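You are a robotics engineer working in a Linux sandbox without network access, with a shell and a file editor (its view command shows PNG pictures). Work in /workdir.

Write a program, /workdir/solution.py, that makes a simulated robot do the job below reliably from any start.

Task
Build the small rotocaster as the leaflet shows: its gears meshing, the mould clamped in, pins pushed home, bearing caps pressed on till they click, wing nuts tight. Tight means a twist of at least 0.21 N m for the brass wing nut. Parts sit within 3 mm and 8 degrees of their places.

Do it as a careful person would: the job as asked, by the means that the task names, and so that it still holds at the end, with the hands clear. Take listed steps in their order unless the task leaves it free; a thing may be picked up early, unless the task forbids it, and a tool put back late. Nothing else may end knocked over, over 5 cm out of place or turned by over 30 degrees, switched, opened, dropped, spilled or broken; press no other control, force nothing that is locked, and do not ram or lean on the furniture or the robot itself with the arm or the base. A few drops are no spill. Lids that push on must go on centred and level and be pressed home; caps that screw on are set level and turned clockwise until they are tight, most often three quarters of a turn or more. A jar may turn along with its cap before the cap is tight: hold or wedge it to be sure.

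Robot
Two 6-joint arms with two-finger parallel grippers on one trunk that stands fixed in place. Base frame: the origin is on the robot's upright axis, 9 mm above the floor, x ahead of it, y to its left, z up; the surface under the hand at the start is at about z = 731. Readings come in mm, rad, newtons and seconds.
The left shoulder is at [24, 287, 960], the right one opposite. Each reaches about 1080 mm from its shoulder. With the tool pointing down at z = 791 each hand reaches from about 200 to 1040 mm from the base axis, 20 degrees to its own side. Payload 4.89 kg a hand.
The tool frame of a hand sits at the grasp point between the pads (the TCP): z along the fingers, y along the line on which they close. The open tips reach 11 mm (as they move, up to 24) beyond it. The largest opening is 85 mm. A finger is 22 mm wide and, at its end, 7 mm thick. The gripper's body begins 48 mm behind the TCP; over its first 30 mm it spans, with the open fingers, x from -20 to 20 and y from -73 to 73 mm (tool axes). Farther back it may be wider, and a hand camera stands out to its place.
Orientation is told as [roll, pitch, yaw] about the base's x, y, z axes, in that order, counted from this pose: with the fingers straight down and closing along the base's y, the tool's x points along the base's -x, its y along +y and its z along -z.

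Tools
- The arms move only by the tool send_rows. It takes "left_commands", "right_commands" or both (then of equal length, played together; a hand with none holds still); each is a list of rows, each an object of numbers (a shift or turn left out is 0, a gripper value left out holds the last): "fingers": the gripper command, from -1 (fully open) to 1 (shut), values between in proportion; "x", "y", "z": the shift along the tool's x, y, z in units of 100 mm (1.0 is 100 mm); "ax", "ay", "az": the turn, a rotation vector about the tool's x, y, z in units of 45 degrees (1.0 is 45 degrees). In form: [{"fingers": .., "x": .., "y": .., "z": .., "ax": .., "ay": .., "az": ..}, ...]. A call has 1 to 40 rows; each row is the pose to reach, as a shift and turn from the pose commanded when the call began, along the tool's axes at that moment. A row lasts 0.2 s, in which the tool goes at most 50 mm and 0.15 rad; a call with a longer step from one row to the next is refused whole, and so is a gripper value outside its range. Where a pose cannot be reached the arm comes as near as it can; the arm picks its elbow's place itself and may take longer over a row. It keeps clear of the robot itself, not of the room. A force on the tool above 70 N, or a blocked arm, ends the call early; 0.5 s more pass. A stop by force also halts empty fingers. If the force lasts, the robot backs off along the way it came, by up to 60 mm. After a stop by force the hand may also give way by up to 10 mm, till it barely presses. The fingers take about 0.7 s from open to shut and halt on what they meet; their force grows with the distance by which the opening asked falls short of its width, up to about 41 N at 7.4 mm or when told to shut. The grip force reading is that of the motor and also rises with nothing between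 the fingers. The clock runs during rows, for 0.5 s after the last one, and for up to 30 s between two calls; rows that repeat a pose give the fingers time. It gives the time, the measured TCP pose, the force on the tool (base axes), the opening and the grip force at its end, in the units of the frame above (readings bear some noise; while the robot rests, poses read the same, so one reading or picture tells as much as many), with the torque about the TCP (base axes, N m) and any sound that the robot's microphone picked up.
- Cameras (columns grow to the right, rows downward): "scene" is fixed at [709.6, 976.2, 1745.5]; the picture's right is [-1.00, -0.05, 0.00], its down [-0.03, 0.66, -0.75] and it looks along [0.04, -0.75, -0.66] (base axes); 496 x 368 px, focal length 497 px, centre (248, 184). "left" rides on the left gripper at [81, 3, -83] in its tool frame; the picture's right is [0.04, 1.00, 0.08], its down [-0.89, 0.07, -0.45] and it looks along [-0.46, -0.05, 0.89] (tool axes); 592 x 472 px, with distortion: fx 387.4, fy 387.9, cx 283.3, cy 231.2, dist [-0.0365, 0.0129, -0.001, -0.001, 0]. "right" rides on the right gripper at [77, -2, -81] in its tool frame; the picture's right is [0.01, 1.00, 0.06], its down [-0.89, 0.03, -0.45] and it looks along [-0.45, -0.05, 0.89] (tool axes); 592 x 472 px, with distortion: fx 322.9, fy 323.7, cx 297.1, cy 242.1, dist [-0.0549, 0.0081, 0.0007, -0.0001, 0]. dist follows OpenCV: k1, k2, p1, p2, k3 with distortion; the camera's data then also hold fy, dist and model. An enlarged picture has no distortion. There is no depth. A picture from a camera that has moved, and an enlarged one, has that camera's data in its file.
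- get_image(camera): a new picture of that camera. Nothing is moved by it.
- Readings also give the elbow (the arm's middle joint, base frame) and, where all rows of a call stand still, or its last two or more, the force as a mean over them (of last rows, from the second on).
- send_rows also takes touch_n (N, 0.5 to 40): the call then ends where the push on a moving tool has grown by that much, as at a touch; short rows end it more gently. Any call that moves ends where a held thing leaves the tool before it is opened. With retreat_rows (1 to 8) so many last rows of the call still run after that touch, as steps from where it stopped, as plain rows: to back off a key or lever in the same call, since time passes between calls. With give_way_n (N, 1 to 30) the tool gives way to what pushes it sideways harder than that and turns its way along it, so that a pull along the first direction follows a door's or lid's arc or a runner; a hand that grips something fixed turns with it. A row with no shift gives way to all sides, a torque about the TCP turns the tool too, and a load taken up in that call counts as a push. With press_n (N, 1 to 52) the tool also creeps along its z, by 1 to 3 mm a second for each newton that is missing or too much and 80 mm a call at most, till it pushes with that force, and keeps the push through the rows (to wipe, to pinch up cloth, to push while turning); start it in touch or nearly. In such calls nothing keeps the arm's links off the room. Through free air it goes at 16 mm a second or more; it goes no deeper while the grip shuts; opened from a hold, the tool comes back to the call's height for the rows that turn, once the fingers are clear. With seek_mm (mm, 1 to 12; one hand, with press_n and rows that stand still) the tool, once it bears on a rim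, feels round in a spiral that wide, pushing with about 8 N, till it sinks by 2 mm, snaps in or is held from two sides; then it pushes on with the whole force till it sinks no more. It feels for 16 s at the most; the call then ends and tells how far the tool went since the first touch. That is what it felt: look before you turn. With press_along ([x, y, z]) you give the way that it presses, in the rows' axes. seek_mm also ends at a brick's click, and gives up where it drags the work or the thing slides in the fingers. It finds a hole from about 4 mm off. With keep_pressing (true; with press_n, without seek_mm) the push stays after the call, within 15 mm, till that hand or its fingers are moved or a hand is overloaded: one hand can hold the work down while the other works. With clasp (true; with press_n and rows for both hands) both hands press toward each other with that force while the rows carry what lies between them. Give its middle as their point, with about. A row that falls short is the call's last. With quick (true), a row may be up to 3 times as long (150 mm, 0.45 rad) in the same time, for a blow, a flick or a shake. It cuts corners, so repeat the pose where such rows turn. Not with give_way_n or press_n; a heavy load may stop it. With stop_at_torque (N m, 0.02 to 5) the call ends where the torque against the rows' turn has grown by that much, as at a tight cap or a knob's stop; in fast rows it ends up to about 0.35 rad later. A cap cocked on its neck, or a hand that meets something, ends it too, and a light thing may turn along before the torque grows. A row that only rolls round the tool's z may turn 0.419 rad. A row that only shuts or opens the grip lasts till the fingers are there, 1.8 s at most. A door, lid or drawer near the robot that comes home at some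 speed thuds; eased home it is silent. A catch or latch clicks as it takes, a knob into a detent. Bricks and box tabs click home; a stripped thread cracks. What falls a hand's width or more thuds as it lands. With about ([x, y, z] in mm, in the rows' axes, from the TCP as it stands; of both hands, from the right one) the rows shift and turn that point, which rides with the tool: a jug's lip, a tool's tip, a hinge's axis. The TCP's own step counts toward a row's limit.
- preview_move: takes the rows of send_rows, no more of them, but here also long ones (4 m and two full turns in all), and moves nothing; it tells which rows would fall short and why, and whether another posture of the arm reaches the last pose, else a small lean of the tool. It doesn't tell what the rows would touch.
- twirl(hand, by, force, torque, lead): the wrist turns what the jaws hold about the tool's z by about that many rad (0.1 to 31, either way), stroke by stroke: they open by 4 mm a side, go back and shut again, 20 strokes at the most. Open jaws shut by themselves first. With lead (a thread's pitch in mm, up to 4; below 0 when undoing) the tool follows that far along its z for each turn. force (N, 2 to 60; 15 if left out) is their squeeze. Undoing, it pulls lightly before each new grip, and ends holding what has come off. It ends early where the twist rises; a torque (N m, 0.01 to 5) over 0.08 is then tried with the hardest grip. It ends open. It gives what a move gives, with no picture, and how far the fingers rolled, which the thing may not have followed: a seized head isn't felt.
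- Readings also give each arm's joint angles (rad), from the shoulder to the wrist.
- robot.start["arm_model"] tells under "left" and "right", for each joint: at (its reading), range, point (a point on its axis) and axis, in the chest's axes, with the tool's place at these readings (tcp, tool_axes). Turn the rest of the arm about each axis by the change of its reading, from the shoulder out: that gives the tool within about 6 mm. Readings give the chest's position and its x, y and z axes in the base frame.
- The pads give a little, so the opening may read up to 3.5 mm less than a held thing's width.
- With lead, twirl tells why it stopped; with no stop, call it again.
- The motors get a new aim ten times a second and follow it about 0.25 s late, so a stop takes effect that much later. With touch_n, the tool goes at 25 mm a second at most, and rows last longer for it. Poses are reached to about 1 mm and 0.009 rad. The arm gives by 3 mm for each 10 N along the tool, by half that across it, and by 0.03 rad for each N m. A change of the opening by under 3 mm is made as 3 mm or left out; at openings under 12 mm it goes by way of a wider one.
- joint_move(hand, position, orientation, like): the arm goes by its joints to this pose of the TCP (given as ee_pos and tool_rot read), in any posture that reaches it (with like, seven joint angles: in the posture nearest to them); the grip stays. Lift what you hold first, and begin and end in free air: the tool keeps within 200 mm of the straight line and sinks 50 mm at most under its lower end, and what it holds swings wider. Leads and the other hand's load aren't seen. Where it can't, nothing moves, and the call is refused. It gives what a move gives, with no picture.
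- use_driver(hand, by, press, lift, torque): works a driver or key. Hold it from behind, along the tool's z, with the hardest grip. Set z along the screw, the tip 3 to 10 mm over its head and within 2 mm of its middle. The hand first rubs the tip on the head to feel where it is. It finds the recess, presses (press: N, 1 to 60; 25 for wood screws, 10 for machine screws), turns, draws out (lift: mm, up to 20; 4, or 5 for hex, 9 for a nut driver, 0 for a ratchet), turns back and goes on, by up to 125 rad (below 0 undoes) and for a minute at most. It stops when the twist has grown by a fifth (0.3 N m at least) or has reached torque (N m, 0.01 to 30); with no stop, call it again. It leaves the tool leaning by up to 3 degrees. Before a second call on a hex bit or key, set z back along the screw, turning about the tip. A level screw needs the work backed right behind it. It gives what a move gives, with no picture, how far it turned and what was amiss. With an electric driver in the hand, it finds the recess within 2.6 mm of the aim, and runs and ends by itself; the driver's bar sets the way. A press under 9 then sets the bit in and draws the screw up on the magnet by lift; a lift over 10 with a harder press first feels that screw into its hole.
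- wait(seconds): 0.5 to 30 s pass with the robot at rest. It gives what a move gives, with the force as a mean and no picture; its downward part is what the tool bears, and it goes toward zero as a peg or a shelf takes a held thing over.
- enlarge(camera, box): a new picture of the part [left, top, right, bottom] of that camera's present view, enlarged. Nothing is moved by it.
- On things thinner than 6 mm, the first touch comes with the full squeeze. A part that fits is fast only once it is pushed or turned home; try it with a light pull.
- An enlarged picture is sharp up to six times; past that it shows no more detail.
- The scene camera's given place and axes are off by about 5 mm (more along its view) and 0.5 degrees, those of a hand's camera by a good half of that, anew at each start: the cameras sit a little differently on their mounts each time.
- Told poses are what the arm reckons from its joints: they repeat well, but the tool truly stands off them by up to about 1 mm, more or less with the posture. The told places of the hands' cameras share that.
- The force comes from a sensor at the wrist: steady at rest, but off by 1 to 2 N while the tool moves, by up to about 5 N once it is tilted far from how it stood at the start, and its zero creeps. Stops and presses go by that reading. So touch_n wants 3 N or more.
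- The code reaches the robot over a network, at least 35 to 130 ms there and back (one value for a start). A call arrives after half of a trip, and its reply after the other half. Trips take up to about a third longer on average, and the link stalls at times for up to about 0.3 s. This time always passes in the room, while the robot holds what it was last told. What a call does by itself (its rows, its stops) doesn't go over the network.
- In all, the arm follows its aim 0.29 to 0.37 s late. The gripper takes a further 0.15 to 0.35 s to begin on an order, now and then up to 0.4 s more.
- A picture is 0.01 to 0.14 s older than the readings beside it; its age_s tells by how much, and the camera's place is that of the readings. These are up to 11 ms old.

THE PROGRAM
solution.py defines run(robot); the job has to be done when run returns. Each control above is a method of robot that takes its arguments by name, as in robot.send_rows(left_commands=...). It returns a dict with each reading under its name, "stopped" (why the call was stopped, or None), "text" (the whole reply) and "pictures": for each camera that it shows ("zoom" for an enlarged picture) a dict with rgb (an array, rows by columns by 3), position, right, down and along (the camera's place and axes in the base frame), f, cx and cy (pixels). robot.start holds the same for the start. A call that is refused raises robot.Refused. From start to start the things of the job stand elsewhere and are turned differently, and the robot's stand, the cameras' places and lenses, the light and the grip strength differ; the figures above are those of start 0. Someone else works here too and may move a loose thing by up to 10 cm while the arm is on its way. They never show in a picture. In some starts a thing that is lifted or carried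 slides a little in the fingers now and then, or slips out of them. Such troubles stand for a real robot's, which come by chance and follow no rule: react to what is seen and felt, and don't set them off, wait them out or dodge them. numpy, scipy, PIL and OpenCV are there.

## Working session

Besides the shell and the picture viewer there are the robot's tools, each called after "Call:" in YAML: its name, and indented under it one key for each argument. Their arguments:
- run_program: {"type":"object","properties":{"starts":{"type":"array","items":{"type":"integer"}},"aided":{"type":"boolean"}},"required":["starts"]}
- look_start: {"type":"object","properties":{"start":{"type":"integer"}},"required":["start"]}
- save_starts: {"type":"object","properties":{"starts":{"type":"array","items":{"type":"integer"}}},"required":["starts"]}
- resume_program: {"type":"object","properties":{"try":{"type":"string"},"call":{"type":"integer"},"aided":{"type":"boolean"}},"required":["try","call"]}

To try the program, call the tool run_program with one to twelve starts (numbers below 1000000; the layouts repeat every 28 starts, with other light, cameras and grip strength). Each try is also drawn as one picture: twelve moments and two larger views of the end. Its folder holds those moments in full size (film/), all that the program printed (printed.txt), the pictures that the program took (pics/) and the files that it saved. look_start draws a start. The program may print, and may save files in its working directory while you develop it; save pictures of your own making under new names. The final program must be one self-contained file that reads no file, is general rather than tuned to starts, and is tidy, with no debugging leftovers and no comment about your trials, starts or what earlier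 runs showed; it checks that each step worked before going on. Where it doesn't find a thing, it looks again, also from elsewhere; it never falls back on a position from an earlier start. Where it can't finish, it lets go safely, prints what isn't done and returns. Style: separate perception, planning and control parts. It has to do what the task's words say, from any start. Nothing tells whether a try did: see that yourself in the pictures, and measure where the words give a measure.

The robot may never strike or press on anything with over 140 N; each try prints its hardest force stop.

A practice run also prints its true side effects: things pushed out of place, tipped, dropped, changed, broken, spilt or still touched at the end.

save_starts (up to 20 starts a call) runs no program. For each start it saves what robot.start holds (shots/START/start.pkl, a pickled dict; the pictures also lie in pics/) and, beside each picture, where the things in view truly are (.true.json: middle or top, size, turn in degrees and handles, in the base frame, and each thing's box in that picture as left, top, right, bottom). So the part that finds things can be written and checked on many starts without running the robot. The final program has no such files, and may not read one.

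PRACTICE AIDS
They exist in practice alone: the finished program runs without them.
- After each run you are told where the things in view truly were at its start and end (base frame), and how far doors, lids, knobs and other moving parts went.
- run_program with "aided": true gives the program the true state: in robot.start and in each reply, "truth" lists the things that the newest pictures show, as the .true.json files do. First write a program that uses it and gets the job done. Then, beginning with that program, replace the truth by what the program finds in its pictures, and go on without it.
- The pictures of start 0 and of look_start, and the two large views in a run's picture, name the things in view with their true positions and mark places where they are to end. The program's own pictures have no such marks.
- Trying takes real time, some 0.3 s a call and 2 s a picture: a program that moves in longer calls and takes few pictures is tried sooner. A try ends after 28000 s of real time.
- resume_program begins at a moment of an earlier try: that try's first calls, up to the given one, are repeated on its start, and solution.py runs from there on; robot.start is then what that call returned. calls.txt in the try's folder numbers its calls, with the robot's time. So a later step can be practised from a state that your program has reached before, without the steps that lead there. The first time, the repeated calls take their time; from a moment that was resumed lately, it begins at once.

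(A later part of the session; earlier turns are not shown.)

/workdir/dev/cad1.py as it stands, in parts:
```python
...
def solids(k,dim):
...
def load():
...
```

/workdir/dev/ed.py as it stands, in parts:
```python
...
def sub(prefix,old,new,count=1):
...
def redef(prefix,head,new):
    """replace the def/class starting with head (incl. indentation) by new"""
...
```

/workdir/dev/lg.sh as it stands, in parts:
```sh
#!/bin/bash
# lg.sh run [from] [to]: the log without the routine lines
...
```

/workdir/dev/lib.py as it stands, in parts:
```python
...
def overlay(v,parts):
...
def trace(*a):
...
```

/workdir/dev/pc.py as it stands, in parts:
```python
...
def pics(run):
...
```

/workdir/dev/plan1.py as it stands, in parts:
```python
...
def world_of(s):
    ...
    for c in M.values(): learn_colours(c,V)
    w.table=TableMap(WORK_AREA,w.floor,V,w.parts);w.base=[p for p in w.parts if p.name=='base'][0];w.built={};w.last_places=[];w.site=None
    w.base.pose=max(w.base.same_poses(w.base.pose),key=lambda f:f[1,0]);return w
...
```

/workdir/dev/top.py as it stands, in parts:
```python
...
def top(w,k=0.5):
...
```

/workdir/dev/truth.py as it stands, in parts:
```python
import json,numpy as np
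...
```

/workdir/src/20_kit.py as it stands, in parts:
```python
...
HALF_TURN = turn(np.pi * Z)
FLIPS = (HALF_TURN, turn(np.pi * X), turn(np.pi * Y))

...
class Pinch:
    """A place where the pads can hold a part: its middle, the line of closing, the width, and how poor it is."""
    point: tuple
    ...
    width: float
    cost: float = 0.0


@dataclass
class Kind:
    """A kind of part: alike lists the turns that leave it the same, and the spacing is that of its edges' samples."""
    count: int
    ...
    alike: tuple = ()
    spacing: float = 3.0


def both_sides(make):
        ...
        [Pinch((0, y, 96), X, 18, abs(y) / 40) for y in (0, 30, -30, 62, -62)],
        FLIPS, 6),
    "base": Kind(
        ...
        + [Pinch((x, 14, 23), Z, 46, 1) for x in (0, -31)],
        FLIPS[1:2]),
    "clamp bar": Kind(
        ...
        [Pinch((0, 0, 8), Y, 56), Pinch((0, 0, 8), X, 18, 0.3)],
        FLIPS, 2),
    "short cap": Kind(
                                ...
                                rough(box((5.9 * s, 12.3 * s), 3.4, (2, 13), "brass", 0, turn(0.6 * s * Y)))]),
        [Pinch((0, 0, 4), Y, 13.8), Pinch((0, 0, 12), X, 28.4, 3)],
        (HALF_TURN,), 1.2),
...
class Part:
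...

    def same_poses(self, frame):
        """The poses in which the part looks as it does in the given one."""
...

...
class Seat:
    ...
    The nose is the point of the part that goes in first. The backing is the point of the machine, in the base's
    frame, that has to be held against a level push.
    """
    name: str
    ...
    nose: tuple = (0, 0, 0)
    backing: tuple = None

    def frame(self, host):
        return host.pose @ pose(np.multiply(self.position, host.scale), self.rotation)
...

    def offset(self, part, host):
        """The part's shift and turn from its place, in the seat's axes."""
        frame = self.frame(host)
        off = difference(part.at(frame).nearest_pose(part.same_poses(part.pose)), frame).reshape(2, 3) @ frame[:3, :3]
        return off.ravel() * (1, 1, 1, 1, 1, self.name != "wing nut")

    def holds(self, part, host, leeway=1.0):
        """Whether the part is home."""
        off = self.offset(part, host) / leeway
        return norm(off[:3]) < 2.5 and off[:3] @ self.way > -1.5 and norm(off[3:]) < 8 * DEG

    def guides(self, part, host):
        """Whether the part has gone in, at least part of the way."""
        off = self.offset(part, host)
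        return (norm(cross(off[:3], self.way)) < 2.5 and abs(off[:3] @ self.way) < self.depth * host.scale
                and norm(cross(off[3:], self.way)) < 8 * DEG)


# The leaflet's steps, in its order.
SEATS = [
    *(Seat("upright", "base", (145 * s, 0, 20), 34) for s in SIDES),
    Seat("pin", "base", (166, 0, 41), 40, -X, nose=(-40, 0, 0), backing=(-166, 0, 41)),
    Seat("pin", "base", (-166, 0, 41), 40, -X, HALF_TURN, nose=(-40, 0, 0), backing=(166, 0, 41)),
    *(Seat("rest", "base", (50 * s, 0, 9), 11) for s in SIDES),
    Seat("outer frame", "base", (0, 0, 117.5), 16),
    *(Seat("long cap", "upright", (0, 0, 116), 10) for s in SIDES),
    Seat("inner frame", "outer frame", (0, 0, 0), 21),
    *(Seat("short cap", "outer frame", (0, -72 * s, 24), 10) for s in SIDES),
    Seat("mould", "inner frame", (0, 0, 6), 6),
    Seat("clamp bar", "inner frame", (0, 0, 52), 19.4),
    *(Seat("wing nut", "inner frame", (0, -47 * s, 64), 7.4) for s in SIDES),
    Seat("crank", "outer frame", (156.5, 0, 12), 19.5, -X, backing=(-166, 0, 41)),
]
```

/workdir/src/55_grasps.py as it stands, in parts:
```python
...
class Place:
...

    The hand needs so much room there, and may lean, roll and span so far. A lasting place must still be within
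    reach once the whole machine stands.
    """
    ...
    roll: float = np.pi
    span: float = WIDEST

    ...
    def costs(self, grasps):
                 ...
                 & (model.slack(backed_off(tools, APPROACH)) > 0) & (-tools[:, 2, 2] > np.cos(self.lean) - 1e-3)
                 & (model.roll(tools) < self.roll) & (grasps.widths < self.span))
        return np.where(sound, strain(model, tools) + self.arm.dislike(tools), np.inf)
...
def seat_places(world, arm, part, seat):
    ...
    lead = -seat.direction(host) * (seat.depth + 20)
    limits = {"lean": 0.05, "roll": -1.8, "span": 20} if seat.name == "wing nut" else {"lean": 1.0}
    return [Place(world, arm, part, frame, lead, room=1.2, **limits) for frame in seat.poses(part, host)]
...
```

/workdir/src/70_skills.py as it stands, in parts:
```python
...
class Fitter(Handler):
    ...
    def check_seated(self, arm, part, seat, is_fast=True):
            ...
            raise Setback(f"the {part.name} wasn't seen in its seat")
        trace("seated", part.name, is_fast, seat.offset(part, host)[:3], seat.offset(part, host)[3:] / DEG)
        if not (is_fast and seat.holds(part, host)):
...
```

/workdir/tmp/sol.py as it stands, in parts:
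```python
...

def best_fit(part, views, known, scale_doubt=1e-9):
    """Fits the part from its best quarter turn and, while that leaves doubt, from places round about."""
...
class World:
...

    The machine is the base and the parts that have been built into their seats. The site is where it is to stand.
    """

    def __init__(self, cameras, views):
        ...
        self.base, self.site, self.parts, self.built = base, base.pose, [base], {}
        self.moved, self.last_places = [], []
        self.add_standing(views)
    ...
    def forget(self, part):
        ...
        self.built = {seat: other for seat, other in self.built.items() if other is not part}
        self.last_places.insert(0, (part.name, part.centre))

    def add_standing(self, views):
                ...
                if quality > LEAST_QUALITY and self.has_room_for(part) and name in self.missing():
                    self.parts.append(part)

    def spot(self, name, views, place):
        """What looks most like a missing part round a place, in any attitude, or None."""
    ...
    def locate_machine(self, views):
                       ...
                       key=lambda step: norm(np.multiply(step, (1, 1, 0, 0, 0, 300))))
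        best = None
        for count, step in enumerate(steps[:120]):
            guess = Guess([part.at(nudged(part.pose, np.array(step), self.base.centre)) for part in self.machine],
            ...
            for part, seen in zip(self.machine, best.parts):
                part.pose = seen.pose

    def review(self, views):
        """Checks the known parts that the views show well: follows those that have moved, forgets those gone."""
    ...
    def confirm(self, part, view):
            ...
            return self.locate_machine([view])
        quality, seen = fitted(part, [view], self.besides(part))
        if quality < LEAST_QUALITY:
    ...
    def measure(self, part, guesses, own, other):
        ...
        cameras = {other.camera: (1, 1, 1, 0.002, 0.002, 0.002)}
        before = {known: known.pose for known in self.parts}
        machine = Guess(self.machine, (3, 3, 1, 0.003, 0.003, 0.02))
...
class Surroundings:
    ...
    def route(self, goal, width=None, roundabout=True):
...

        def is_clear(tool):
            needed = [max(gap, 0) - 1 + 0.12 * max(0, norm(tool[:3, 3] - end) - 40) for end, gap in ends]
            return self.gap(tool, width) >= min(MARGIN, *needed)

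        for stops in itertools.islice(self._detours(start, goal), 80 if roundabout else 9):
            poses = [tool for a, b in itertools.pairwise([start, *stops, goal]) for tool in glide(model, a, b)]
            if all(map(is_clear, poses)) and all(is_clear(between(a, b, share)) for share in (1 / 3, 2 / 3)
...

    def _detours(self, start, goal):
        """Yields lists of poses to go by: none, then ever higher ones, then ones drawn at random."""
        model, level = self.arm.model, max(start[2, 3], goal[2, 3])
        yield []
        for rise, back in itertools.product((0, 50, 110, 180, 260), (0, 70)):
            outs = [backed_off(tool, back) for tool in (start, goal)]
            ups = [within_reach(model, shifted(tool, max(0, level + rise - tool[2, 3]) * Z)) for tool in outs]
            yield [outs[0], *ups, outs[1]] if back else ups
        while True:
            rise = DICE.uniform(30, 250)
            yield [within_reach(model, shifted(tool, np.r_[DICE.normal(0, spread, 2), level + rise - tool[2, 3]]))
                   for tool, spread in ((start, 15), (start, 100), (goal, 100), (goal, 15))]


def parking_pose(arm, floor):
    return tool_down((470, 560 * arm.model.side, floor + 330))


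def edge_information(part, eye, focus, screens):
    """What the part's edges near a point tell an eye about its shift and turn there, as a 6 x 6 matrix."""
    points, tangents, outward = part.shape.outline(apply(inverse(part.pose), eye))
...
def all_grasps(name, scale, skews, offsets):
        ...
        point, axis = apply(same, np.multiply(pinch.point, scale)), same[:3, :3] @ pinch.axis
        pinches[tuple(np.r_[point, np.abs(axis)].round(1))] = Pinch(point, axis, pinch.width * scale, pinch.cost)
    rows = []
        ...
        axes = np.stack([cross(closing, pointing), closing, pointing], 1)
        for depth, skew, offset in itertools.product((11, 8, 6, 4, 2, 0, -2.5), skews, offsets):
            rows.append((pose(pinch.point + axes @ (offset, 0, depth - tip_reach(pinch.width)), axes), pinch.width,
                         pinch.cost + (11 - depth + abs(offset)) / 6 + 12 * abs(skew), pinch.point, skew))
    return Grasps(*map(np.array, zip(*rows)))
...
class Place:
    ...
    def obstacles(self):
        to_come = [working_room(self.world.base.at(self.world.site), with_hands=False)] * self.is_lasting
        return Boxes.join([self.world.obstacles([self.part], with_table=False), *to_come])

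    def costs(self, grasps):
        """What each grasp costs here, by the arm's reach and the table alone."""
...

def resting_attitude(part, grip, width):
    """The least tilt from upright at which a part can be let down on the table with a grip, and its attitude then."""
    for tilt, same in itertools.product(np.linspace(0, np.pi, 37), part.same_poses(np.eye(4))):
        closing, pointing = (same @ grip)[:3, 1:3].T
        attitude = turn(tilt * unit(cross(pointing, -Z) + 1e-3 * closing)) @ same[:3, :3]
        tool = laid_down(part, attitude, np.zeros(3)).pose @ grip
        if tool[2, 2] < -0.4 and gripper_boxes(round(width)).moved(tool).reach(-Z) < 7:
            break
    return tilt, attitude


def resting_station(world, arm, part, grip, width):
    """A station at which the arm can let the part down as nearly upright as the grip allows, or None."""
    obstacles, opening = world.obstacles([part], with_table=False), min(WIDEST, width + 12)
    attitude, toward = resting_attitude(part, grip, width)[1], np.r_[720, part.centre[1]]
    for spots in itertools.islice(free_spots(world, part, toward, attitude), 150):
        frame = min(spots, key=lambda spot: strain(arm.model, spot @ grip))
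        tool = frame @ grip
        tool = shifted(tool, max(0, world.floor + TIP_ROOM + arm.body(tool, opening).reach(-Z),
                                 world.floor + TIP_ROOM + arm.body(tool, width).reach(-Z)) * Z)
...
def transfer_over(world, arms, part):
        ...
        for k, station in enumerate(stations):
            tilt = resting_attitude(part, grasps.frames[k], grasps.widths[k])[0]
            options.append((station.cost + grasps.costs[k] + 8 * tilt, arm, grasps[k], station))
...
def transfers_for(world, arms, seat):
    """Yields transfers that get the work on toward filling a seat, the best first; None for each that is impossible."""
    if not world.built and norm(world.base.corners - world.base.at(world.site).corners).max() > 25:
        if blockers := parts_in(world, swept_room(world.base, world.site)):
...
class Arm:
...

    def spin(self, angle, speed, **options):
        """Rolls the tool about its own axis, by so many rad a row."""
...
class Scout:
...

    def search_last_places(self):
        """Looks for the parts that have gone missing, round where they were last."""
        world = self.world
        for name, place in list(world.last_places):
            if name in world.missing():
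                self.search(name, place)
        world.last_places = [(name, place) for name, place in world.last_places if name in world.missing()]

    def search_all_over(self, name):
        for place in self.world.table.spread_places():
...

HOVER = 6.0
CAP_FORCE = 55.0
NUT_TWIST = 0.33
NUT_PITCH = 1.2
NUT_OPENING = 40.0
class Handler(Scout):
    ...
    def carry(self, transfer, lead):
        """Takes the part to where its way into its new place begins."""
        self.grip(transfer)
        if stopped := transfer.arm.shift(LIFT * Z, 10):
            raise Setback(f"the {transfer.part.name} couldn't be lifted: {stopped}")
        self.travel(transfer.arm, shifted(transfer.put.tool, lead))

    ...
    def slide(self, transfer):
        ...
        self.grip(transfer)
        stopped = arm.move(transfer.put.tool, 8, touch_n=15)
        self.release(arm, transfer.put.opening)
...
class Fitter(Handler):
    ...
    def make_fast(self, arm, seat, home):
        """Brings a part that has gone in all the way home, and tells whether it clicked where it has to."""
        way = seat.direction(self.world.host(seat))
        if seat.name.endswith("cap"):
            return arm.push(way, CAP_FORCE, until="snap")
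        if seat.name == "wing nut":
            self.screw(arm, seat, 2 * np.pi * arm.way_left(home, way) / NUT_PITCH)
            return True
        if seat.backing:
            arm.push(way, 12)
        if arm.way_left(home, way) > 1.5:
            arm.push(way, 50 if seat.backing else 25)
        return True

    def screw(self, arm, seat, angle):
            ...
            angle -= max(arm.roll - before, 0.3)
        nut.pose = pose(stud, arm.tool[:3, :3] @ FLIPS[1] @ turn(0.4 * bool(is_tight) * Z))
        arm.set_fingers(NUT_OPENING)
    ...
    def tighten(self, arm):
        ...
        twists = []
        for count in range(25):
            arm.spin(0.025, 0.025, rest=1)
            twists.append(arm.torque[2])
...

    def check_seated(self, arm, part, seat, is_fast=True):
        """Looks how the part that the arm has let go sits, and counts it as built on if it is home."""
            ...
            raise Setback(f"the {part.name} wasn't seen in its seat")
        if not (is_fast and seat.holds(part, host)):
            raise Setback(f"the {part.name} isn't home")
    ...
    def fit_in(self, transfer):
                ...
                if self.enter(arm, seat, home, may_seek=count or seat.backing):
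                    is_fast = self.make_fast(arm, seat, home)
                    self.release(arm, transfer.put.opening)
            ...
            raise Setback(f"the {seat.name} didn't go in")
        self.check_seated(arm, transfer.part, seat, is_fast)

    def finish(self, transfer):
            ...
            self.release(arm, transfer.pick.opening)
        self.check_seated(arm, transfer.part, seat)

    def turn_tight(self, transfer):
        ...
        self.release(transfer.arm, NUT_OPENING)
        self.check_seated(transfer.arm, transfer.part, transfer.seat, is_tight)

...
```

View /workdir/tmp/a.png

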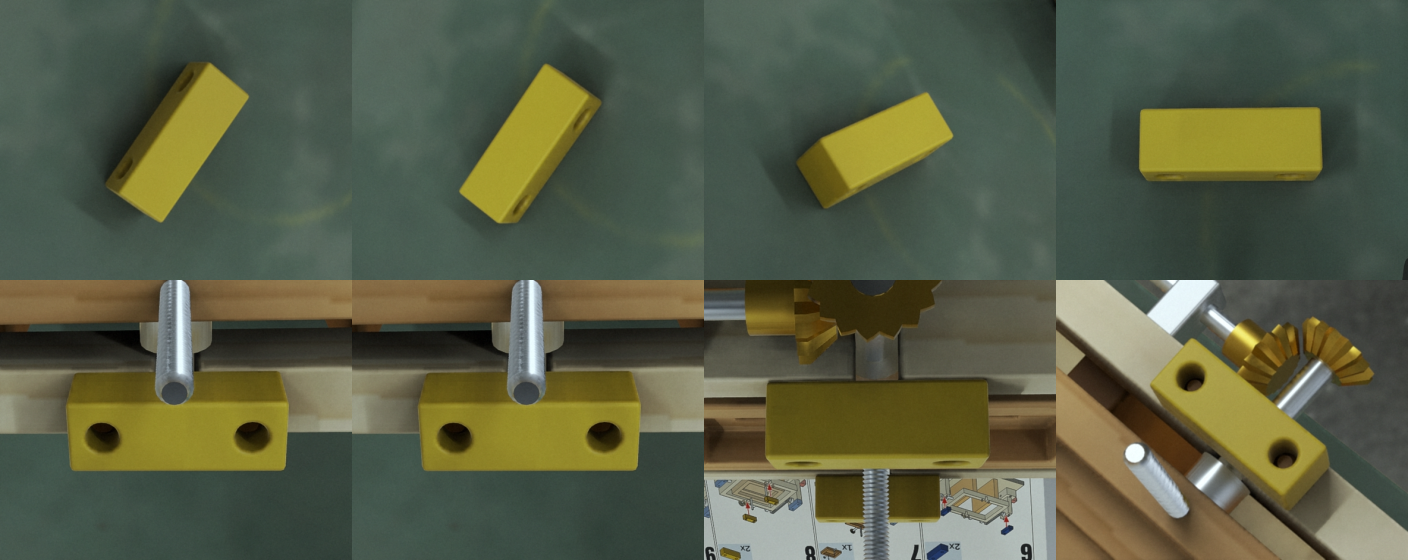

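```bash
cd /workdir/dev; cat > rv.py <<'E'
import lib
from sv import *
from pc import pics
def ck(run,n): 
    F=sorted(glob.glob(f'/workdir/runs/{run}/ck*.pkl'));return pickle.load(open([f for f in F if int(f[-8:-4])<=n][-1],'rb'))[0]
def views_of(run,calls,job):
    V=[];P=pics(run)
    for n in calls:
        f=P[n];j=json.load(open(f[:-3]+'json'));j['rgb']=cv2.imread(f)[...,::-1].copy()
        arm=max(job.arms,key=lambda a:a.model.side*j['position'][1]) if 'camera' not in j else [a for a in job.arms if a.hand in str(j['camera'])][0];tool=camera_frame(j)@inverse(arm.mount)
        V.append(View(j,arm.camera,arm.body(tool,60)))
    return V
def show(V,parts,k=.5): cv2.imwrite('/workdir/tmp/a.png',np.hstack([cv2.resize(overlay(v,parts),(int(640*k),int(510*k)),interpolation=cv2.INTER_AREA) for v in V]))
E
python3 - <<'E'
from rv import *
P=pics('023_start36');print([c for c in P if c>105]);print(json.load(open(P[132][:-3]+'json')).keys())
for n in (107,122,139,143):
    j=ck('023_start36',n);b=j.world.base.pose;print(n,b[:3,3],np.arctan2(b[1,0],b[0,0])/DEG)
V=views_of('023_start36',[132,135,137,139],j);show(V,j.world.parts,.6)
E
./lg.sh 023_start36 133 | uniq | head -22
```

```text
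[142, 139, 137, 135, 132, 125, 122, 120, 118, 115, 108]
dict_keys(['position', 'right', 'down', 'along', 'f', 'cx', 'cy', 'age_s'])
107 [882.27 -81.04 746.29] 86.52232409537095
122 [879.67 -80.04 746.36] 87.11427172277233
139 [751.8  -51.33 742.88] 94.26405231214616
143 [758.44 -50.85 742.88] 95.29265350698614
[139] machine 96 0.36 1420 [4.58 1.19 0.   0.   0.   0.  ]
[139] review rest 0.51 0.72 1.96
[139] review rest 0.47 0.48 4.88
[139] review upright 0.77 1.07 0.6
[139] review upright 0.85 1.98 0.45
[139] review inner frame 0.67 0.44 0.35
[139] review outer frame 0.75 0.92 0.97
[139] review mould 0.0 0.0 0.0
[139] review clamp bar 0.0 0.0 0.0
[139] review crank 0.49 0.63 4.86
[139] review long cap 0.61 0.27 2.49
[139] review long cap 0.87 1.03 1.37
[139] review short cap 0.58 1.06 1.47
[139] review pin 0.0 0.0 0.0
[139] review wing nut 0.0 0.0 0.0
[139] review wing nut 0.62 0.4 4.03
[139] SETBACK the base met something on its way
[139] == built 0 t 294 real 408 short cap
[142] machine 71 0.41 268 [6.64 0.48 0.   0.   0.   0.02]
[142] SETBACK the base has shifted
[142] == built 0 t 308 real 416 short cap
[142] SETBACK there is no way to get the upright to its seat
```

View /workdir/tmp/a.png

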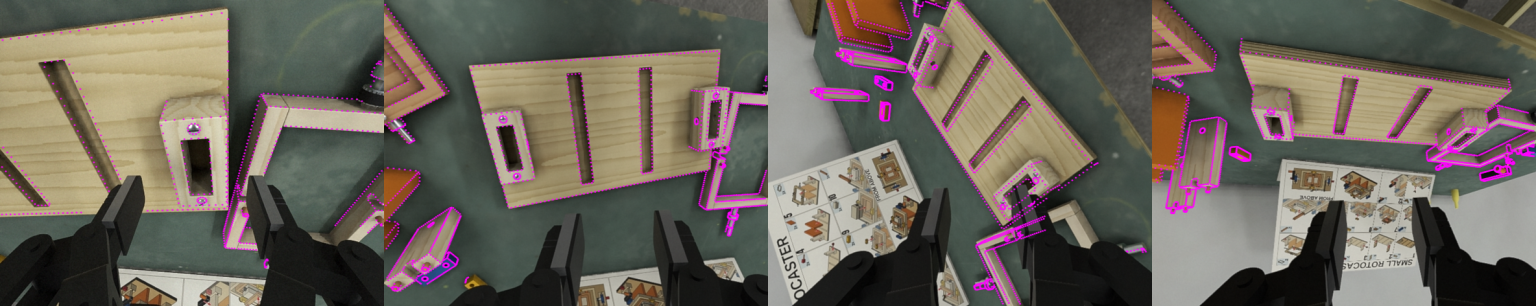

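```bash
cd /workdir/dev; for r in 34 35 36 38 43 56; do grep -m2 "== built" ../runs/023_start$r/log.txt | tail -1; done; python3 - <<'E'
from rv import *
from top import top
j=ck('023_start34',821);w=j.world
for a in j.arms: a.whim*=0
n=w.loose('wing nut')[0];print(n.centre,np.arctan2(n.pose[1,0],n.pose[0,0])/DEG,w.moved)
for a in j.arms:
    print(a.hand,len(pick_place(w,a,n).best(standing_grasps(n),60)[1]),[len(p.best(standing_grasps(n),20)[1]) for p in seat_places(w,a,n,SEATS[-2])])
j=ck('023_start43',215);w=j.world;a=j.arms[0];seat=SEATS[2];p=[p for p in w.loose('pin') if w.has_gone_in(p)][0]
t=transfer_to_seat(w,j.arms,p,seat);st=bracing(w,t);g=shifted(st.tool,LIFT*seat.direction(w.base));S=Surroundings(w,j.arms[1])
print(g,[round(S.gap(shifted(g,h*Z),32),1) for h in range(0,260,20)],[round(S.gap(backed_off(g,h),32),1) for h in range(0,100,20)],j.arms[1].aim)
for stops in itertools.islice(S._detours(j.arms[1].aim,g),11):
    P=[tool for x,y in itertools.pairwise([j.arms[1].aim,*stops,g]) for tool in glide(j.arms[1].model,x,y)];print(' '.join(f'{max(-9,S.gap(q,32)):.0f}' for q in P[-14:]))
E
```

```text
[33] == built 0 t 36 real 233
[33] == built 0 t 37 real 199
[33] == built 0 t 38 real 231 short cap
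[33] == built 0 t 36 real 195
[33] == built 0 t 38 real 242
[33] == built 0 t 40 real 196
[ 623.73 -143.17  742.87] 80.80982639767765 ['clamp bar', 'pin', 'long cap', 'long cap', 'short cap', 'wing nut', 'wing nut', 'wing nut', 'wing nut', 'rest', 'inner frame', 'rest', 'pin']Traceback (most recent call last):
  File "<stdin>", line 7, in <module>
  File "/workdir/src/55_grasps.py", line 169, in seat_places
    lead = -seat.direction(host) * (seat.depth + 20)
            ~~~~~~~~~~~~~~^^^^^^
  File "/workdir/src/20_kit.py", line 192, in direction
    return self.frame(host)[:3, :3] @ self.way
           ~~~~~~~~~~^^^^^^
  File "/workdir/src/20_kit.py", line 183, in frame
    return host.pose @ pose(np.multiply(self.position, host.scale), self.rotation)
           ^^^^^^^^^
AttributeError: 'NoneType' object has no attribute 'pose'
```

```bash
cd /workdir/dev; cat >> lib.py <<'E'
def seat_no(k): return SEATS[k]
Seat.__reduce__=lambda s:(seat_no,(SEATS.index(s),))
E
python3 - <<'E'
from ed import *
sub('/workdir/dev/rv.py',"return pickle.load(open([f for f in F if int(f[-8:-4])<=n][-1],'rb'))[0]","j=pickle.load(open([f for f in F if int(f[-8:-4])<=n][-1],'rb'))[0]\n    j.world.built={[t for t in SEATS if (t.name,t.position)==(s.name,s.position)][-(s.name=='long cap' and k==8)]:p for k,(s,p) in enumerate(j.world.built.items())};return j")
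E
python3 - <<'E'
from rv import *
from top import top
j=ck('023_start34',821);w=j.world;cv2.imwrite('../tmp/a.png',top(w)[80:,100:900])
for a in j.arms: a.whim*=0
n=w.loose('wing nut')[0];print(n.pose)
for a in j.arms:
    print(a.hand,len(pick_place(w,a,n).best(standing_grasps(n),60)[1]),[len(p.best(standing_grasps(n),20)[1]) for p in seat_places(w,a,n,SEATS[-2])])
j=ck('023_start43',215);w=j.world;a=j.arms[0];seat=SEATS[2];p=[p for p in w.loose('pin') if w.has_gone_in(p)][0]
t=transfer_to_seat(w,j.arms,p,seat);st=bracing(w,t);g=shifted(st.tool,LIFT*seat.direction(w.base));S=Surroundings(w,j.arms[1])
print(g,[round(float(S.gap(shifted(g,h*Z),32))) for h in range(0,260,20)],[round(float(S.gap(backed_off(g,h),32))) for h in range(0,100,20)])
for stops in itertools.islice(S._detours(j.arms[1].aim,g),5):
    P=[tool for x,y in itertools.pairwise([j.arms[1].aim,*stops,g]) for tool in glide(j.arms[1].model,x,y)];print(' '.join(f'{max(-9,S.gap(q,32)):.0f}' for q in P[-14:]))
E
```

```text
[[   0.16   -0.99   -0.02  623.88]
 [   0.99    0.16    0.01 -143.22]
 [  -0.     -0.02    1.    735.11]
 [   0.      0.      0.      1.  ]]
left 0 [1, 1, 0, 0, 0, 0, 1, 1, 0, 0, 0, 0]
right 0 [0, 0, 1, 1, 0, 0, 0, 0, 1, 1, 0, 0]
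[[  -0.09    1.     -0.03  726.  ]
 [   0.94    0.09    0.34 -197.17]
 [   0.34    0.     -0.94  801.64]
 [   0.      0.      0.      1.  ]] [12, 18, 18, 18, 18, 18, 18, 18, 18, 18, 18, 18, 18] [12, 18, 18, 18, 18]
18 18 18 18 18 18 18 18 6 -9 -9 -1 12
18 18 18 18 18 18 18 18 -9 -9 12 18 18 12
18 18 18 18 18 18 18 -7 -2 18 18 18 18 12
18 18 18 18 18 18 18 13 2 13 18 18 18 12
18 18 18 18 18 18 18 2 5 18 18 18 18 12
```

View /workdir/tmp/a.png

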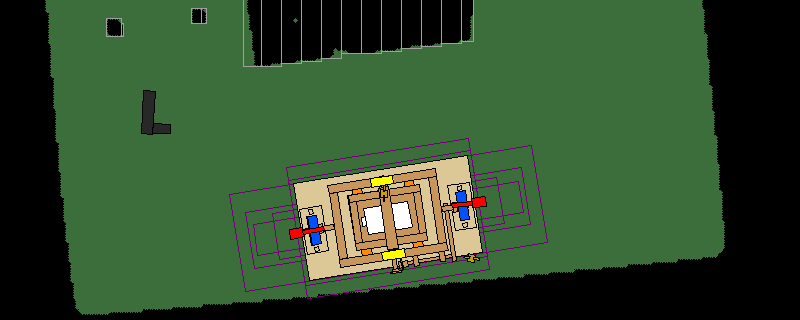

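```bash
cd /workdir/dev; python3 - <<'E'
from rv import *
j=ck('023_start43',215);w=j.world;a=j.arms[0];seat=SEATS[2];p=[p for p in w.loose('pin') if w.has_gone_in(p)][0]
t=transfer_to_seat(w,j.arms,p,seat);st=bracing(w,t);g=shifted(st.tool,LIFT*seat.direction(w.base));r=j.arms[1];S=Surroundings(w,r)
print(r.aim[:3,2:].T,r.roll,r.model.roll(g),a.tool[:3,2:].T)
for stops in itertools.islice(S._detours(r.aim,g),5,16):
    P=[tool for x,y in itertools.pairwise([r.aim,*stops,g]) for tool in glide(r.model,x,y)];print(len(P),' '.join(f'{k}:{max(-99,G):.0f}' for k,G in enumerate([min(S.gap(between(q,q2,s),32) for s in (1/3,2/3,1)) for q,q2 in itertools.pairwise([r.aim,*P])]) if G<18))
E
```

```text
[[  0.92  -0.11  -0.37]
 [531.61 199.96 855.44]] 1.7805699064892688 1.4813076677515822 [[  0.22  -0.35  -0.91]
 [669.1  234.1  855.8 ]]
20 0:14 1:3 2:-5 3:5 19:12
22 1:7 2:-11 3:-26 4:-10 5:9 21:12
24 0:14 1:4 2:-5 3:-13 4:-34 5:-36 6:-20 7:11 23:12
25 1:7 2:-10 3:-24 4:-35 5:-46 6:-33 7:-18 24:12
26 0:13 1:0 2:-6 3:-32 4:-36 5:-23 6:-21 7:-11 25:12
29 1:7 2:-10 3:-25 4:-36 5:-47 6:-58 7:-69 8:-59 9:-16 28:12
27 0:12 1:-4 2:-13 3:-32 4:-31 5:-24 6:-3 7:15 26:12
48 0:14 1:2 2:-5 3:-21 4:-28 5:-24 6:-29 7:-25 8:-3 10:-99 11:-99 12:-99 13:-99 14:-99 15:-99 16:-99 17:-99 18:-99 19:-99 20:-99 21:-99 47:12
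27 0:12 1:5 2:-1 3:0 4:0 5:8 6:-13 7:-14 8:-9 9:6 26:12
30 0:13 1:0 2:-7 3:-25 4:-31 5:-25 6:-43 7:-52 8:-50 9:-33 10:4 29:12
31 0:15 1:2 2:-9 3:-18 4:-13 5:-14 6:-11 7:13 8:15 30:12
```

```bash
cd /workdir; cat > tmp/e.py <<'E'
import sys;sys.path.insert(0,'/workdir/dev')
from ed import *
redef('50','    def _detours','''
    def _detours(self, start, goal):
        """Yields lists of poses to go by: none, ever higher ones, ones to the arm's own side, then random ones."""
        model, level = self.arm.model, max(start[2, 3], goal[2, 3])

        def over(outs, rise, spread=0):
            ups = [shifted(tool, np.r_[DICE.normal(0, spread, 2), max(0, level + rise - tool[2, 3])]) for tool in outs]
            stops = [outs[0], *(within_reach(model, tool) for tool in ups), outs[1]]
            return [tool for tool in stops if min(norm(difference(tool, end)) for end in (start, goal)) > 1]

        yield []
        for rise, back in itertools.product((0, 50, 110, 180, 260), (0, 70)):
            yield over([backed_off(tool, back) for tool in (start, goal)], rise)
        for first, last, rise in itertools.product((200, 400, 0), (0, 250), (0, 90, 200)):
            yield over([shifted(start, first * model.side * Y), shifted(goal, last * model.side * Y)], rise)
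        while True:
            outs = [shifted(tool, DICE.choice([0, 30, 100]) * DICE.normal((-0.5, model.side, 1), 1))
                    for tool in (start, goal)]
            yield over(outs, DICE.uniform(30, 250), DICE.choice([15, 80]))
''')
sub('50','80 if roundabout else 9','150 if roundabout else 9')
sub('50','''        def is_clear(tool):
            needed = [max(gap, 0) - 1 + 0.12 * max(0, norm(tool[:3, 3] - end) - 40) for end, gap in ends]
            return self.gap(tool, width) >= min(MARGIN, *needed)

        for stops in itertools.islice(self._detours(start, goal), 150 if roundabout else 9):''','''        def is_clear(tool):
            needed = [max(gap, 0) - 1 + 0.12 * max(0, norm(tool[:3, 3] - end) - 40) for end, gap in ends]
            return self.gap(tool, width) >= min(margin, *needed)

        for count, stops in enumerate(itertools.islice(self._detours(start, goal), 150 if roundabout else 9)):
            margin = np.interp(count, (40, 120), (MARGIN, 4))''')
# kit
sub('20','''    """A place where the pads can hold a part: its middle, the line of closing, the width, and how poor it is."""''','''    """A place where the pads can hold a part.

    It has a middle, a line of closing, a width, a cost for how poor it is, and the least depth of the tips beyond it.
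    """''')
sub('20','''    cost: float = 0.0

''','''    cost: float = 0.0
    depth: float = -2.5

''')
sub('20','[Pinch((0, 0, 4), Y, 13.8), Pinch((0, 0, 12), X, 28.4, 3)],','[Pinch((0, 0, 4), Y, 13.8, 0, 0), Pinch((0, 0, 10), Y, 3.4, 1, 0), Pinch((0, 0, 12), X, 28.4, 3, 0)],')
sub('55','Pinch(point, axis, pinch.width * scale, pinch.cost)','replace(pinch, point=point, axis=axis)')
sub('55','''        for depth, skew, offset in itertools.product((11, 8, 6, 4, 2, 0, -2.5), skews, offsets):
            rows.append((pose(pinch.point + axes @ (offset, 0, depth - tip_reach(pinch.width)), axes), pinch.width,
''','''        depths, width = [depth for depth in (11, 8, 6, 4, 2, 0, -2.5) if depth >= pinch.depth], pinch.width * scale
        for depth, skew, offset in itertools.product(depths, skews, offsets):
            rows.append((pose(pinch.point + axes @ (offset, 0, depth - tip_reach(width)), axes), width,
''')
sub('55','''The hand needs so much room there, and may lean, roll and span so far. A lasting place must still be within
    reach once the whole machine stands.''','''The hand needs so much room there, may lean and roll so far, and hold widths in a range. A lasting place must
    still be within reach once the whole machine stands.''')
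sub('55','span: float = WIDEST','widths: tuple = (0, WIDEST)')
sub('55','(grasps.widths < self.span))','(grasps.widths == np.clip(grasps.widths, *self.widths)))')
sub('55','"span": 20','"widths": (10, 20)')
sub('20','''    """A kind of part: alike lists the turns that leave it the same, and the spacing is that of its edges' samples."""''','''    """A kind of part.

    Alike lists the turns that leave it the same, and the spacing is that of its edges' samples. Some kinds look the
    same upside down.
    """''')
sub('20','''    spacing: float = 3.0
''','''    spacing: float = 3.0
    hides_its_top: bool = False
''')
sub('20','FLIPS = (HALF_TURN, turn(np.pi * X), turn(np.pi * Y))','UPSIDE_DOWN = turn(np.pi * X)')
sub('20','FLIPS, 6),','(HALF_TURN,), 6, hides_its_top=True),')
sub('20','FLIPS[1:2]),','hides_its_top=True),')
sub('20','FLIPS),','(HALF_TURN,), hides_its_top=True),')
sub('20','FLIPS, 2),','(HALF_TURN,), 2, hides_its_top=True),',2)
sub('70','FLIPS[1]','UPSIDE_DOWN')
redef('20','    def same_poses','''
    def turned(self, frame, rotation):
        """A pose of the part, turned about the middle of its main solid."""
        middle = self.shape.solids[0].centre
        return frame @ pose(middle - rotation @ middle, rotation)

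    def same_poses(self, frame):
        """The poses that are as good as the given one."""
        return [frame] + [self.turned(frame, rotation) for rotation in self.kind.alike]

    def lookalike_poses(self, frame):
        """The poses in which the part looks as it does in the given one."""
        return self.same_poses(frame) + self.same_poses(self.turned(frame, UPSIDE_DOWN)) * self.kind.hides_its_top
''')
sub('20','''    frame, that has to be held against a level push.
''','''    frame, that has to be held against a level push. The play is how far the part may shift and turn once it is home.
''')
sub('20','''    backing: tuple = None
''','''    backing: tuple = None
    play: tuple = (0.7, 0.7, 0.2, 0.015, 0.015, 0.02)
''')
redef('20','    def offset','''
    def offset(self, part, host):
        """The part's shift and turn from its place, in the seat's axes."""
        frame = self.frame(host)
        nearest = part.at(frame).nearest_pose(part.same_poses(part.pose))
        return difference(inverse(frame) @ nearest, np.eye(4))

    def excess(self, part, host):
        off = self.offset(part, host)
        return off - np.clip(off, np.negative(self.play), self.play)
''')
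redef('20','    def holds','''
    def holds(self, part, host, leeway=1.0):
        """Whether the part is home."""
        off = self.excess(part, host) / leeway
        return norm(off[:3]) < 2 and off[:3] @ self.way > -1.3 and norm(off[3:]) < 5 * DEG
''')
redef('20','    def guides','''
    def guides(self, part, host):
        """Whether the part has gone in, at least part of the way."""
        off = self.excess(part, host)
        return (norm(cross(off[:3], self.way)) < 2 + self.depth / 10 and abs(off[:3] @ self.way) < self.depth - 1
                and norm(cross(off[3:], self.way)) < 8 * DEG)
''')
s=open('/workdir/src/20_kit.py').read();s=s[:s.index('SEATS = [')]+'''SEATS = [
    *(Seat("upright", "base", (145 * s, 0, 20), 34, play=(0.7, 0.7, 0.1, 0.03, 0.03, 0.02)) for s in SIDES),
    *(Seat("pin", "base", (166 * s, 0, 41), 40, -X, rotation, (-40, 0, 0), (-166 * s, 0, 41), (0.5, 2, 2, 9, 0.1, 0.1))
      for s, rotation in zip(SIDES, (np.eye(3), HALF_TURN))),
    *(Seat("rest", "base", (50 * s, 0, 9), 11, play=(0.7, 0.7, 0.1, 0.005, 0.06, 0.01)) for s in SIDES),
    Seat("outer frame", "base", (0, 0, 117.5), 16, play=(2.5, 1.5, 0.3, 0.03, 0.003, 0.01)),
    *(Seat("long cap", "upright", (0, 0, 116), 10) for s in SIDES),
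    Seat("inner frame", "outer frame", (0, 0, 0), 21, play=(0.7, 1.5, 0.3, 0.005, 0.03, 0.01)),
    *(Seat("short cap", "outer frame", (0, -72 * s, 24), 10) for s in SIDES),
    Seat("mould", "inner frame", (0, 0, 6), 6, play=(1.2, 1.2, 0.1, 0.005, 0.005, 0.03)),
    Seat("clamp bar", "inner frame", (0, 0, 52), 19.4, play=(1, 1, 0.2, 0.02, 0.015, 0.02)),
    *(Seat("wing nut", "inner frame", (0, -47 * s, 64), 7.4, play=(0.3, 0.3, 0.7, 0.01, 0.01, 9)) for s in SIDES),
    Seat("crank", "outer frame", (156.5, 0, 12), 19.5, -X, backing=(-166, 0, 41), play=(0.5, 1, 1, 0.14, 0.04, 0.04)),
]
''';open('/workdir/src/20_kit.py','w').write(s)
# world
sub('48','self.last_places.insert(0, (part.name, part.centre))','self.lost.insert(0, part)')
sub('48','self.moved, self.last_places = [], []','self.moved, self.lost = [], []')
sub('48','''    The machine is the base and the parts that have been built into their seats. The site is where it is to stand.
''','''    The machine is the base and the parts that have been built into their seats. The site is where it is to stand.
    Lost parts are kept as they were last known.
''')
sub('48','''            self.parts.append(part)

    def locate_machine''','''            last = next((lost for lost in self.lost if lost.name == part.name), part.at(np.eye(4)))
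            part.pose = last.nearest_pose(part.lookalike_poses(part.pose))
            self.parts.append(part)

    def straighten(self):
        """Takes out of the machine's measured poses what the play in its seats can't account for."""
        offsets = {seat: seat.offset(self.built[seat], self.host(seat)).clip(np.negative(seat.play), seat.play)
                   for seat in SEATS if seat in self.built and self.host(seat)}
        yaw = np.arctan2(self.base.pose[1, 0], self.base.pose[0, 0])
        self.base.pose = pose(np.r_[self.base.pose[:2, 3], self.floor], turn(yaw * Z))
        for seat, off in offsets.items():
            self.built[seat].pose = seat.frame(self.host(seat)) @ pose(off[:3], turn(off[3:]))

    def locate_machine''')
sub('48','''        best = None
        for count, step''','''        self.straighten()
        best = None
        for count, step''')
sub('48','''                part.pose = seen.pose
        self.built = {seat: part for seat, part in self.built.items()
                      if not self.host(seat) or seat.holds(part, self.host(seat), 1.3)}''','''                part.pose = seen.pose
        self.built = {seat: part for seat, part in self.built.items()
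                      if not self.host(seat) or seat.holds(part, self.host(seat), 1.5)}''')
sub('48','''        quality, seen = fitted(part, [view], self.besides(part))''','''        quality, seen = fitted_nearby(part, [view], self.besides(part))''')
redef('45','def best_fit','''
def fitted_nearby(part, views, known, scale_doubt=1e-9):
    """Fits the part from where it is and, while that leaves doubt, from places round about."""
    quality, part = fitted(part, views, known, scale_doubt)
    last = 0.03
    while last + 0.05 < quality < 0.6:
        last = quality
        steps = [np.r_[mm * axis, 0, 0, 0] for axis in part.pose[:3, :3].T if abs(axis[2]) < 0.5 for mm in (9, -9)]
        steps += [np.r_[0, 0, 0, side * 0.25 * Z] for side in (-1, 0, 1)]
        quality, part = max((fitted(part.at(nudged(part.pose, step, part.centre)), views, known, scale_doubt)
                             for step in steps), key=lambda entry: entry[0])
    return quality, part


def best_fit(part, views, known, scale_doubt=1e-9):
    """Fits the part from its best quarter turn."""
    views = facing(views, part)
    part = max(quarter_turns(part), key=lambda turned: colour_evidence(turned, views, known))
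    return fitted_nearby(part, views, known, scale_doubt)
''')
sub('48','''        before = {known: known.pose''','''        self.straighten()
        before = {known: known.pose''')
redef('65','    def search_last_places','''
    def search_last_places(self):
        """Looks for the parts that have gone missing, round where they were last."""
        world = self.world
        for part in list(world.lost):
            if part.name in world.missing():
                self.search(part.name, part.centre)
        world.lost = [part for part in world.lost if part.name in world.missing()]
''')
# falling
redef('55','def resting_attitude','''
def resting_attitude(part, grip, width):
    """The attitude nearest to upright in which a part can be let down on the table with a grip."""
    for tilt, same in itertools.product(np.linspace(0, np.pi, 37), part.same_poses(np.eye(4))):
        closing, pointing = (same @ grip)[:3, 1:3].T
        attitude = turn(tilt * unit(cross(pointing, -Z) + 1e-3 * closing)) @ same[:3, :3]
        tool = laid_down(part, attitude, np.zeros(3)).pose @ grip
        if tool[2, 2] < -0.4 and gripper_boxes(round(width)).moved(tool).reach(-Z) < 7:
            break
    return attitude


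def disorder(part, attitude):
    """How far from upright a part is in an attitude, and above all once it has fallen from there onto a face."""
    ups = np.array([frame[2, :3] for frame in part.same_poses(pose(rotation=attitude))])
    up = ups[ups[:, 2].argmax()]
    fallen = unit((unit(up / (part.shape.high - part.shape.low))) ** 5)
    return np.arccos(np.clip([up[2], fallen[2]], -1, 1)) @ (0.3, 0.7)
''')
sub('55','resting_attitude(part, grip, width)[1], np','resting_attitude(part, grip, width), np')
sub('55','tilt = resting_attitude(part, grasps.frames[k], grasps.widths[k])[0]','tilt = disorder(part, resting_attitude(part, grasps.frames[k], grasps.widths[k]))')
sub('57','''    if not world.built and norm(world.base.corners - world.base.at(world.site).corners).max() > 25:''','''    way_to_site = 0 if world.built else norm(world.base.corners - world.base.at(world.site).corners).max()
    if way_to_site > 25:''')
sub('57','''world.site)
        return
''','''world.site)
        if way_to_site > 70:
            return
''')
# skills
sub('70','NUT_TWIST = 0.33\nNUT_PITCH = 1.2','NUT_TWIST = 0.4\nNUT_PITCH = 1.0')
sub('70','2 * np.pi * arm.way_left(home, way) / NUT_PITCH','2 * np.pi * (arm.way_left(home, way) - 0.6) / NUT_PITCH')
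sub('70','''        for count in range(25):
            arm.spin(0.025, 0.025, rest=1)''','''        for count in range(18):
            arm.spin(0.035, 0.035, rest=1)''')
sub('70','''        if stopped := transfer.arm.shift(LIFT * Z, 10):
            raise Setback(f"the {transfer.part.name} couldn't be lifted: {stopped}")
        self.travel(transfer.arm, shifted(transfer.put.tool, lead))''','''        if not arm.draw(LIFT * Z, MOST_WEIGHT):
            self.release(arm, transfer.pick.opening)
            self.world.forget(part)
            raise Setback(f"the {part.name} is caught on something")
        self.travel(arm, shifted(transfer.put.tool, lead))''')
sub('70','''        """Takes the part to where its way into its new place begins."""
''','''        """Takes the part to where its way into its new place begins."""
        arm, part = transfer.arm, transfer.part
''')
sub('70','HOVER = 6.0','HOVER = 6.0\nMOST_WEIGHT = 14.0')
sub('60','''    def spin(self''','''    def draw(self, way, force):
        """Pulls the held part along a way, with no more than a force, and tells whether it came along."""
        start, free = self.aim, self.force
        if stopped := self.shift(way, 10, touch_n=force):
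            self.move(start, 10, rest=1)
        trace("drawn", free - self.force, bool(stopped))
        return not stopped

    def spin(self''')
sub('70','stopped = arm.move(transfer.put.tool, 8, touch_n=15)','stopped = arm.move(shifted(transfer.put.tool, Z), 8, touch_n=30)')
sub('70','''            return arm.push(way, CAP_FORCE, until="snap")
        if seat.name == "wing nut":
            self.screw(arm, seat, 2 * np.pi * (arm.way_left(home, way) - 0.6) / NUT_PITCH)
            return True
        if seat.backing:
            arm.push(way, 12)
        if arm.way_left(home, way) > 1.5:
            arm.push(way, 50 if seat.backing else 25)
        return True
''','''            self.click(arm, way, home)
        elif seat.name == "wing nut":
            self.screw(arm, seat, 2 * np.pi * (arm.way_left(home, way) - 0.6) / NUT_PITCH)
        else:
            if seat.backing:
                arm.push(way, 12)
            if arm.way_left(home, way) > 1.5:
                arm.push(way, 50 if seat.backing else 25)

    def click(self, arm, way, home):
        """Presses the held cap on till it clicks. One that stays silent is tried with a light pull.

        If that takes it off although it was right down, it is the wrong way up.
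        """
        if arm.push(way, CAP_FORCE, until="snap"):
            return
        cap, was_down = arm.held, arm.way_left(home, way) < 0.5
        if arm.draw(-LIFT * way, 5):
            if was_down:
                cap.pose = cap.turned(cap.pose, UPSIDE_DOWN)
                arm.take(cap)
            raise Setback(f"the {cap.name} doesn't click")
''')
sub('70','''all the way home, and tells whether it clicked where it has to."""''','''all the way home."""''')
sub('70','is_fast = self.make_fast(arm, seat, home)','self.make_fast(arm, seat, home)')
sub('70','self.check_seated(arm, transfer.part, seat, is_fast)','self.check_seated(arm, transfer.part, seat)')
sub('70','def check_seated(self, arm, part, seat, is_fast=True):','def check_seated(self, arm, part, seat):')
sub('70','part.name, is_fast, seat.offset','part.name, seat.offset')
sub('70','if not (is_fast and seat.holds(part, host)):','if not seat.holds(part, host):')
sub('70','''transfer.part, transfer.seat, is_tight)''','''transfer.part, transfer.seat)
        if not is_tight:
            raise Setback("a wing nut didn't get tight")''')
sub('/workdir/dev/plan1.py','w.last_places=[]','w.lost=[]')
E
python3 tmp/e.py; python3 dev/build.py tmp/sol.py | grep -v "unused name"; grep -h -B1 "pushed.*True" runs/023_start3[45]/log.txt | grep " in " | paste - - -
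```

```text
unused __getitem__
2794 lines
```

```bash
cd /workdir; cat > dev/stat.py <<'E'
import sys,glob,re,collections
D=collections.defaultdict(list)
for f in glob.glob(f'/workdir/runs/{sys.argv[1]}*/log.txt'):
    for l in open(f):
        m=re.match(r'\[\d+\] '+sys.argv[2]+r' ([a-z ]+) (-?[\d.]+)',l)
        if m: D[m[1]].append(float(m[2]))
for k,v in D.items(): v.sort();print(k,len(v),v[:6],'med',v[len(v)//2],'max',v[-1])
E
python3 dev/stat.py 023 confirm; cd dev; python3 - <<'E'
from rv import *
j=ck('023_start34',140);w=j.world;V=views_of('023_start34',[141],j);n=min(w.loose('wing nut'),key=lambda p:p.centre[0])
q,p=fitted(n,V,[]);print(q,colour_match(p,V,[]))
pts,nr,_=p.shape.faces;P=apply(p.pose,pts+.3*nr);s=(dot(nr@p.pose[:3,:3].T,unit(V[0].eye-P))>.3);s[s]=V[0].sees(P[s],[p]);c=sample(V[0].pyramid[0],V[0].project(P[s]));t=tints(c/V[0].camera.white);print(np.percentile(t,[10,30,50,70,90],axis=0))
E
```

```text
clamp bar 12 [0.75, 0.84, 0.88, 0.88, 0.94, 0.96] med 0.96 max 0.97
pin 35 [0.02, 0.73, 0.74, 0.75, 0.77, 0.78] med 0.83 max 0.93
long cap 24 [0.0, 0.87, 0.88, 0.89, 0.89, 0.89] med 0.92 max 0.96
short cap 24 [0.0, 0.38, 0.45, 0.57, 0.64, 0.68] med 0.85 max 0.96
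wing nut 12 [0.45, 0.47, 0.48, 0.48, 0.54, 0.57] med 0.6 max 0.75
outer frame 8 [0.78, 0.82, 0.83, 0.84, 0.84, 0.85] med 0.84 max 0.89
upright 10 [0.65, 0.68, 0.8, 0.82, 0.83, 0.83] med 0.83 max 0.87
rest 14 [0.67, 0.78, 0.8, 0.81, 0.83, 0.84] med 0.88 max 0.92
inner frame 8 [0.27, 0.79, 0.85, 0.86, 0.89, 0.9] med 0.89 max 0.92
mould 2 [0.76, 0.87] med 0.87 max 0.87
crank 1 [0.68] med 0.68 max 0.68
0.0 0.0Traceback (most recent call last):
  File "<stdin>", line 4, in <module>
    return _quantile_unchecked(
        a, q, axis, out, overwrite_input, method, keepdims, weights)
    return _ureduce(a,
                    func=_quantile_ureduce_func,
    ...<5 lines>...
                    overwrite_input=overwrite_input,
                    method=method)
    r = func(a, **kwargs)
    result = _quantile(arr,
                       quantiles=q,
    ...<2 lines>...
                       out=out,
                       weights=wgt)
    slices_having_nans = np.isnan(arr[-1, ...])
                                  ~~~^^^^^^^^^
IndexError: index -1 is out of bounds for axis 0 with size 0
```

```bash
cd /workdir/dev; mv stat.py qs.py; grep "confirm short cap 0.[3-6]" ../runs/023*/log.txt | cut -c9-; python3 - <<'E' 2>&1 | tail -20
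from rv import *
import re
ims=[]
for f in sorted(glob.glob('../runs/023*/log.txt')):
  run=f.split('/')[2]
  for l in open(f):
    m=re.match(r'\[(\d+)\] confirm (short cap|wing nut) 0\.[3-5]',l)
    if not m: continue
    n=int(m[1])
    for nn in (n-1,n+1):
        j=ck(run,nn);w=j.world;V=views_of(run,[n],j);L=[p for p in w.loose(m[2]) if V[0].sees(p.corners,[]).mean()>.5]
        if L: break
    if not L: continue
    q,p=fitted(L[0],V,[])
    pts,nr,_=p.shape.faces;P=apply(p.pose,pts+.3*nr);s=(dot(nr@p.pose[:3,:3].T,unit(V[0].eye-P))>.3);s[s]=V[0].sees(P[s],[p]);c=sample(V[0].pyramid[0],V[0].project(P[s]));t=tints(c/V[0].camera.white)
    print(run[4:],n,m[2][:4],f'{q:.2f} {colour_match(p,V,[]):.2f}',*np.percentile(t,[15,50,85],axis=0).T)
E
```

```text
023_start34/log.txt:[564] confirm short cap 0.69
023_start35/log.txt:[625] confirm short cap 0.64
023_start36/log.txt:[95] confirm short cap 0.38
023_start36/log.txt:[105] confirm short cap 0.45
023_start38/log.txt:[95] confirm short cap 0.69
023_start38/log.txt:[105] confirm short cap 0.57
023_start56/log.txt:[82] confirm short cap 0.68
start34 95 wing 0.48 0.50 [0.36 0.4  0.69] [0.71 0.81 0.93] [3.81 4.11 4.41]
start36 95 shor 0.38 0.42 [0.39 0.4  0.41] [0.83 0.84 0.85] [4.61 4.63 4.64]
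start36 105 shor 0.45 0.52 [0.36 0.38 0.4 ] [0.8  0.81 0.83] [4.67 4.7  4.76]
start38 105 shor 0.57 0.59 [0.23 0.25 0.32] [1.03 1.07 1.1 ] [4.36 4.45 4.8 ]
start38 107 wing 0.57 0.79 [0.07 0.24 0.41] [0.58 0.66 0.71] [3.89 4.52 5.01]
start56 112 wing 0.54 0.72 [0.09 0.27 0.44] [0.63 0.7  0.79] [3.27 4.03 4.59]
start56 122 wing 0.44 0.61 [0.09 0.21 0.59] [0.6  0.69 0.76] [3.36 3.93 4.84]
```

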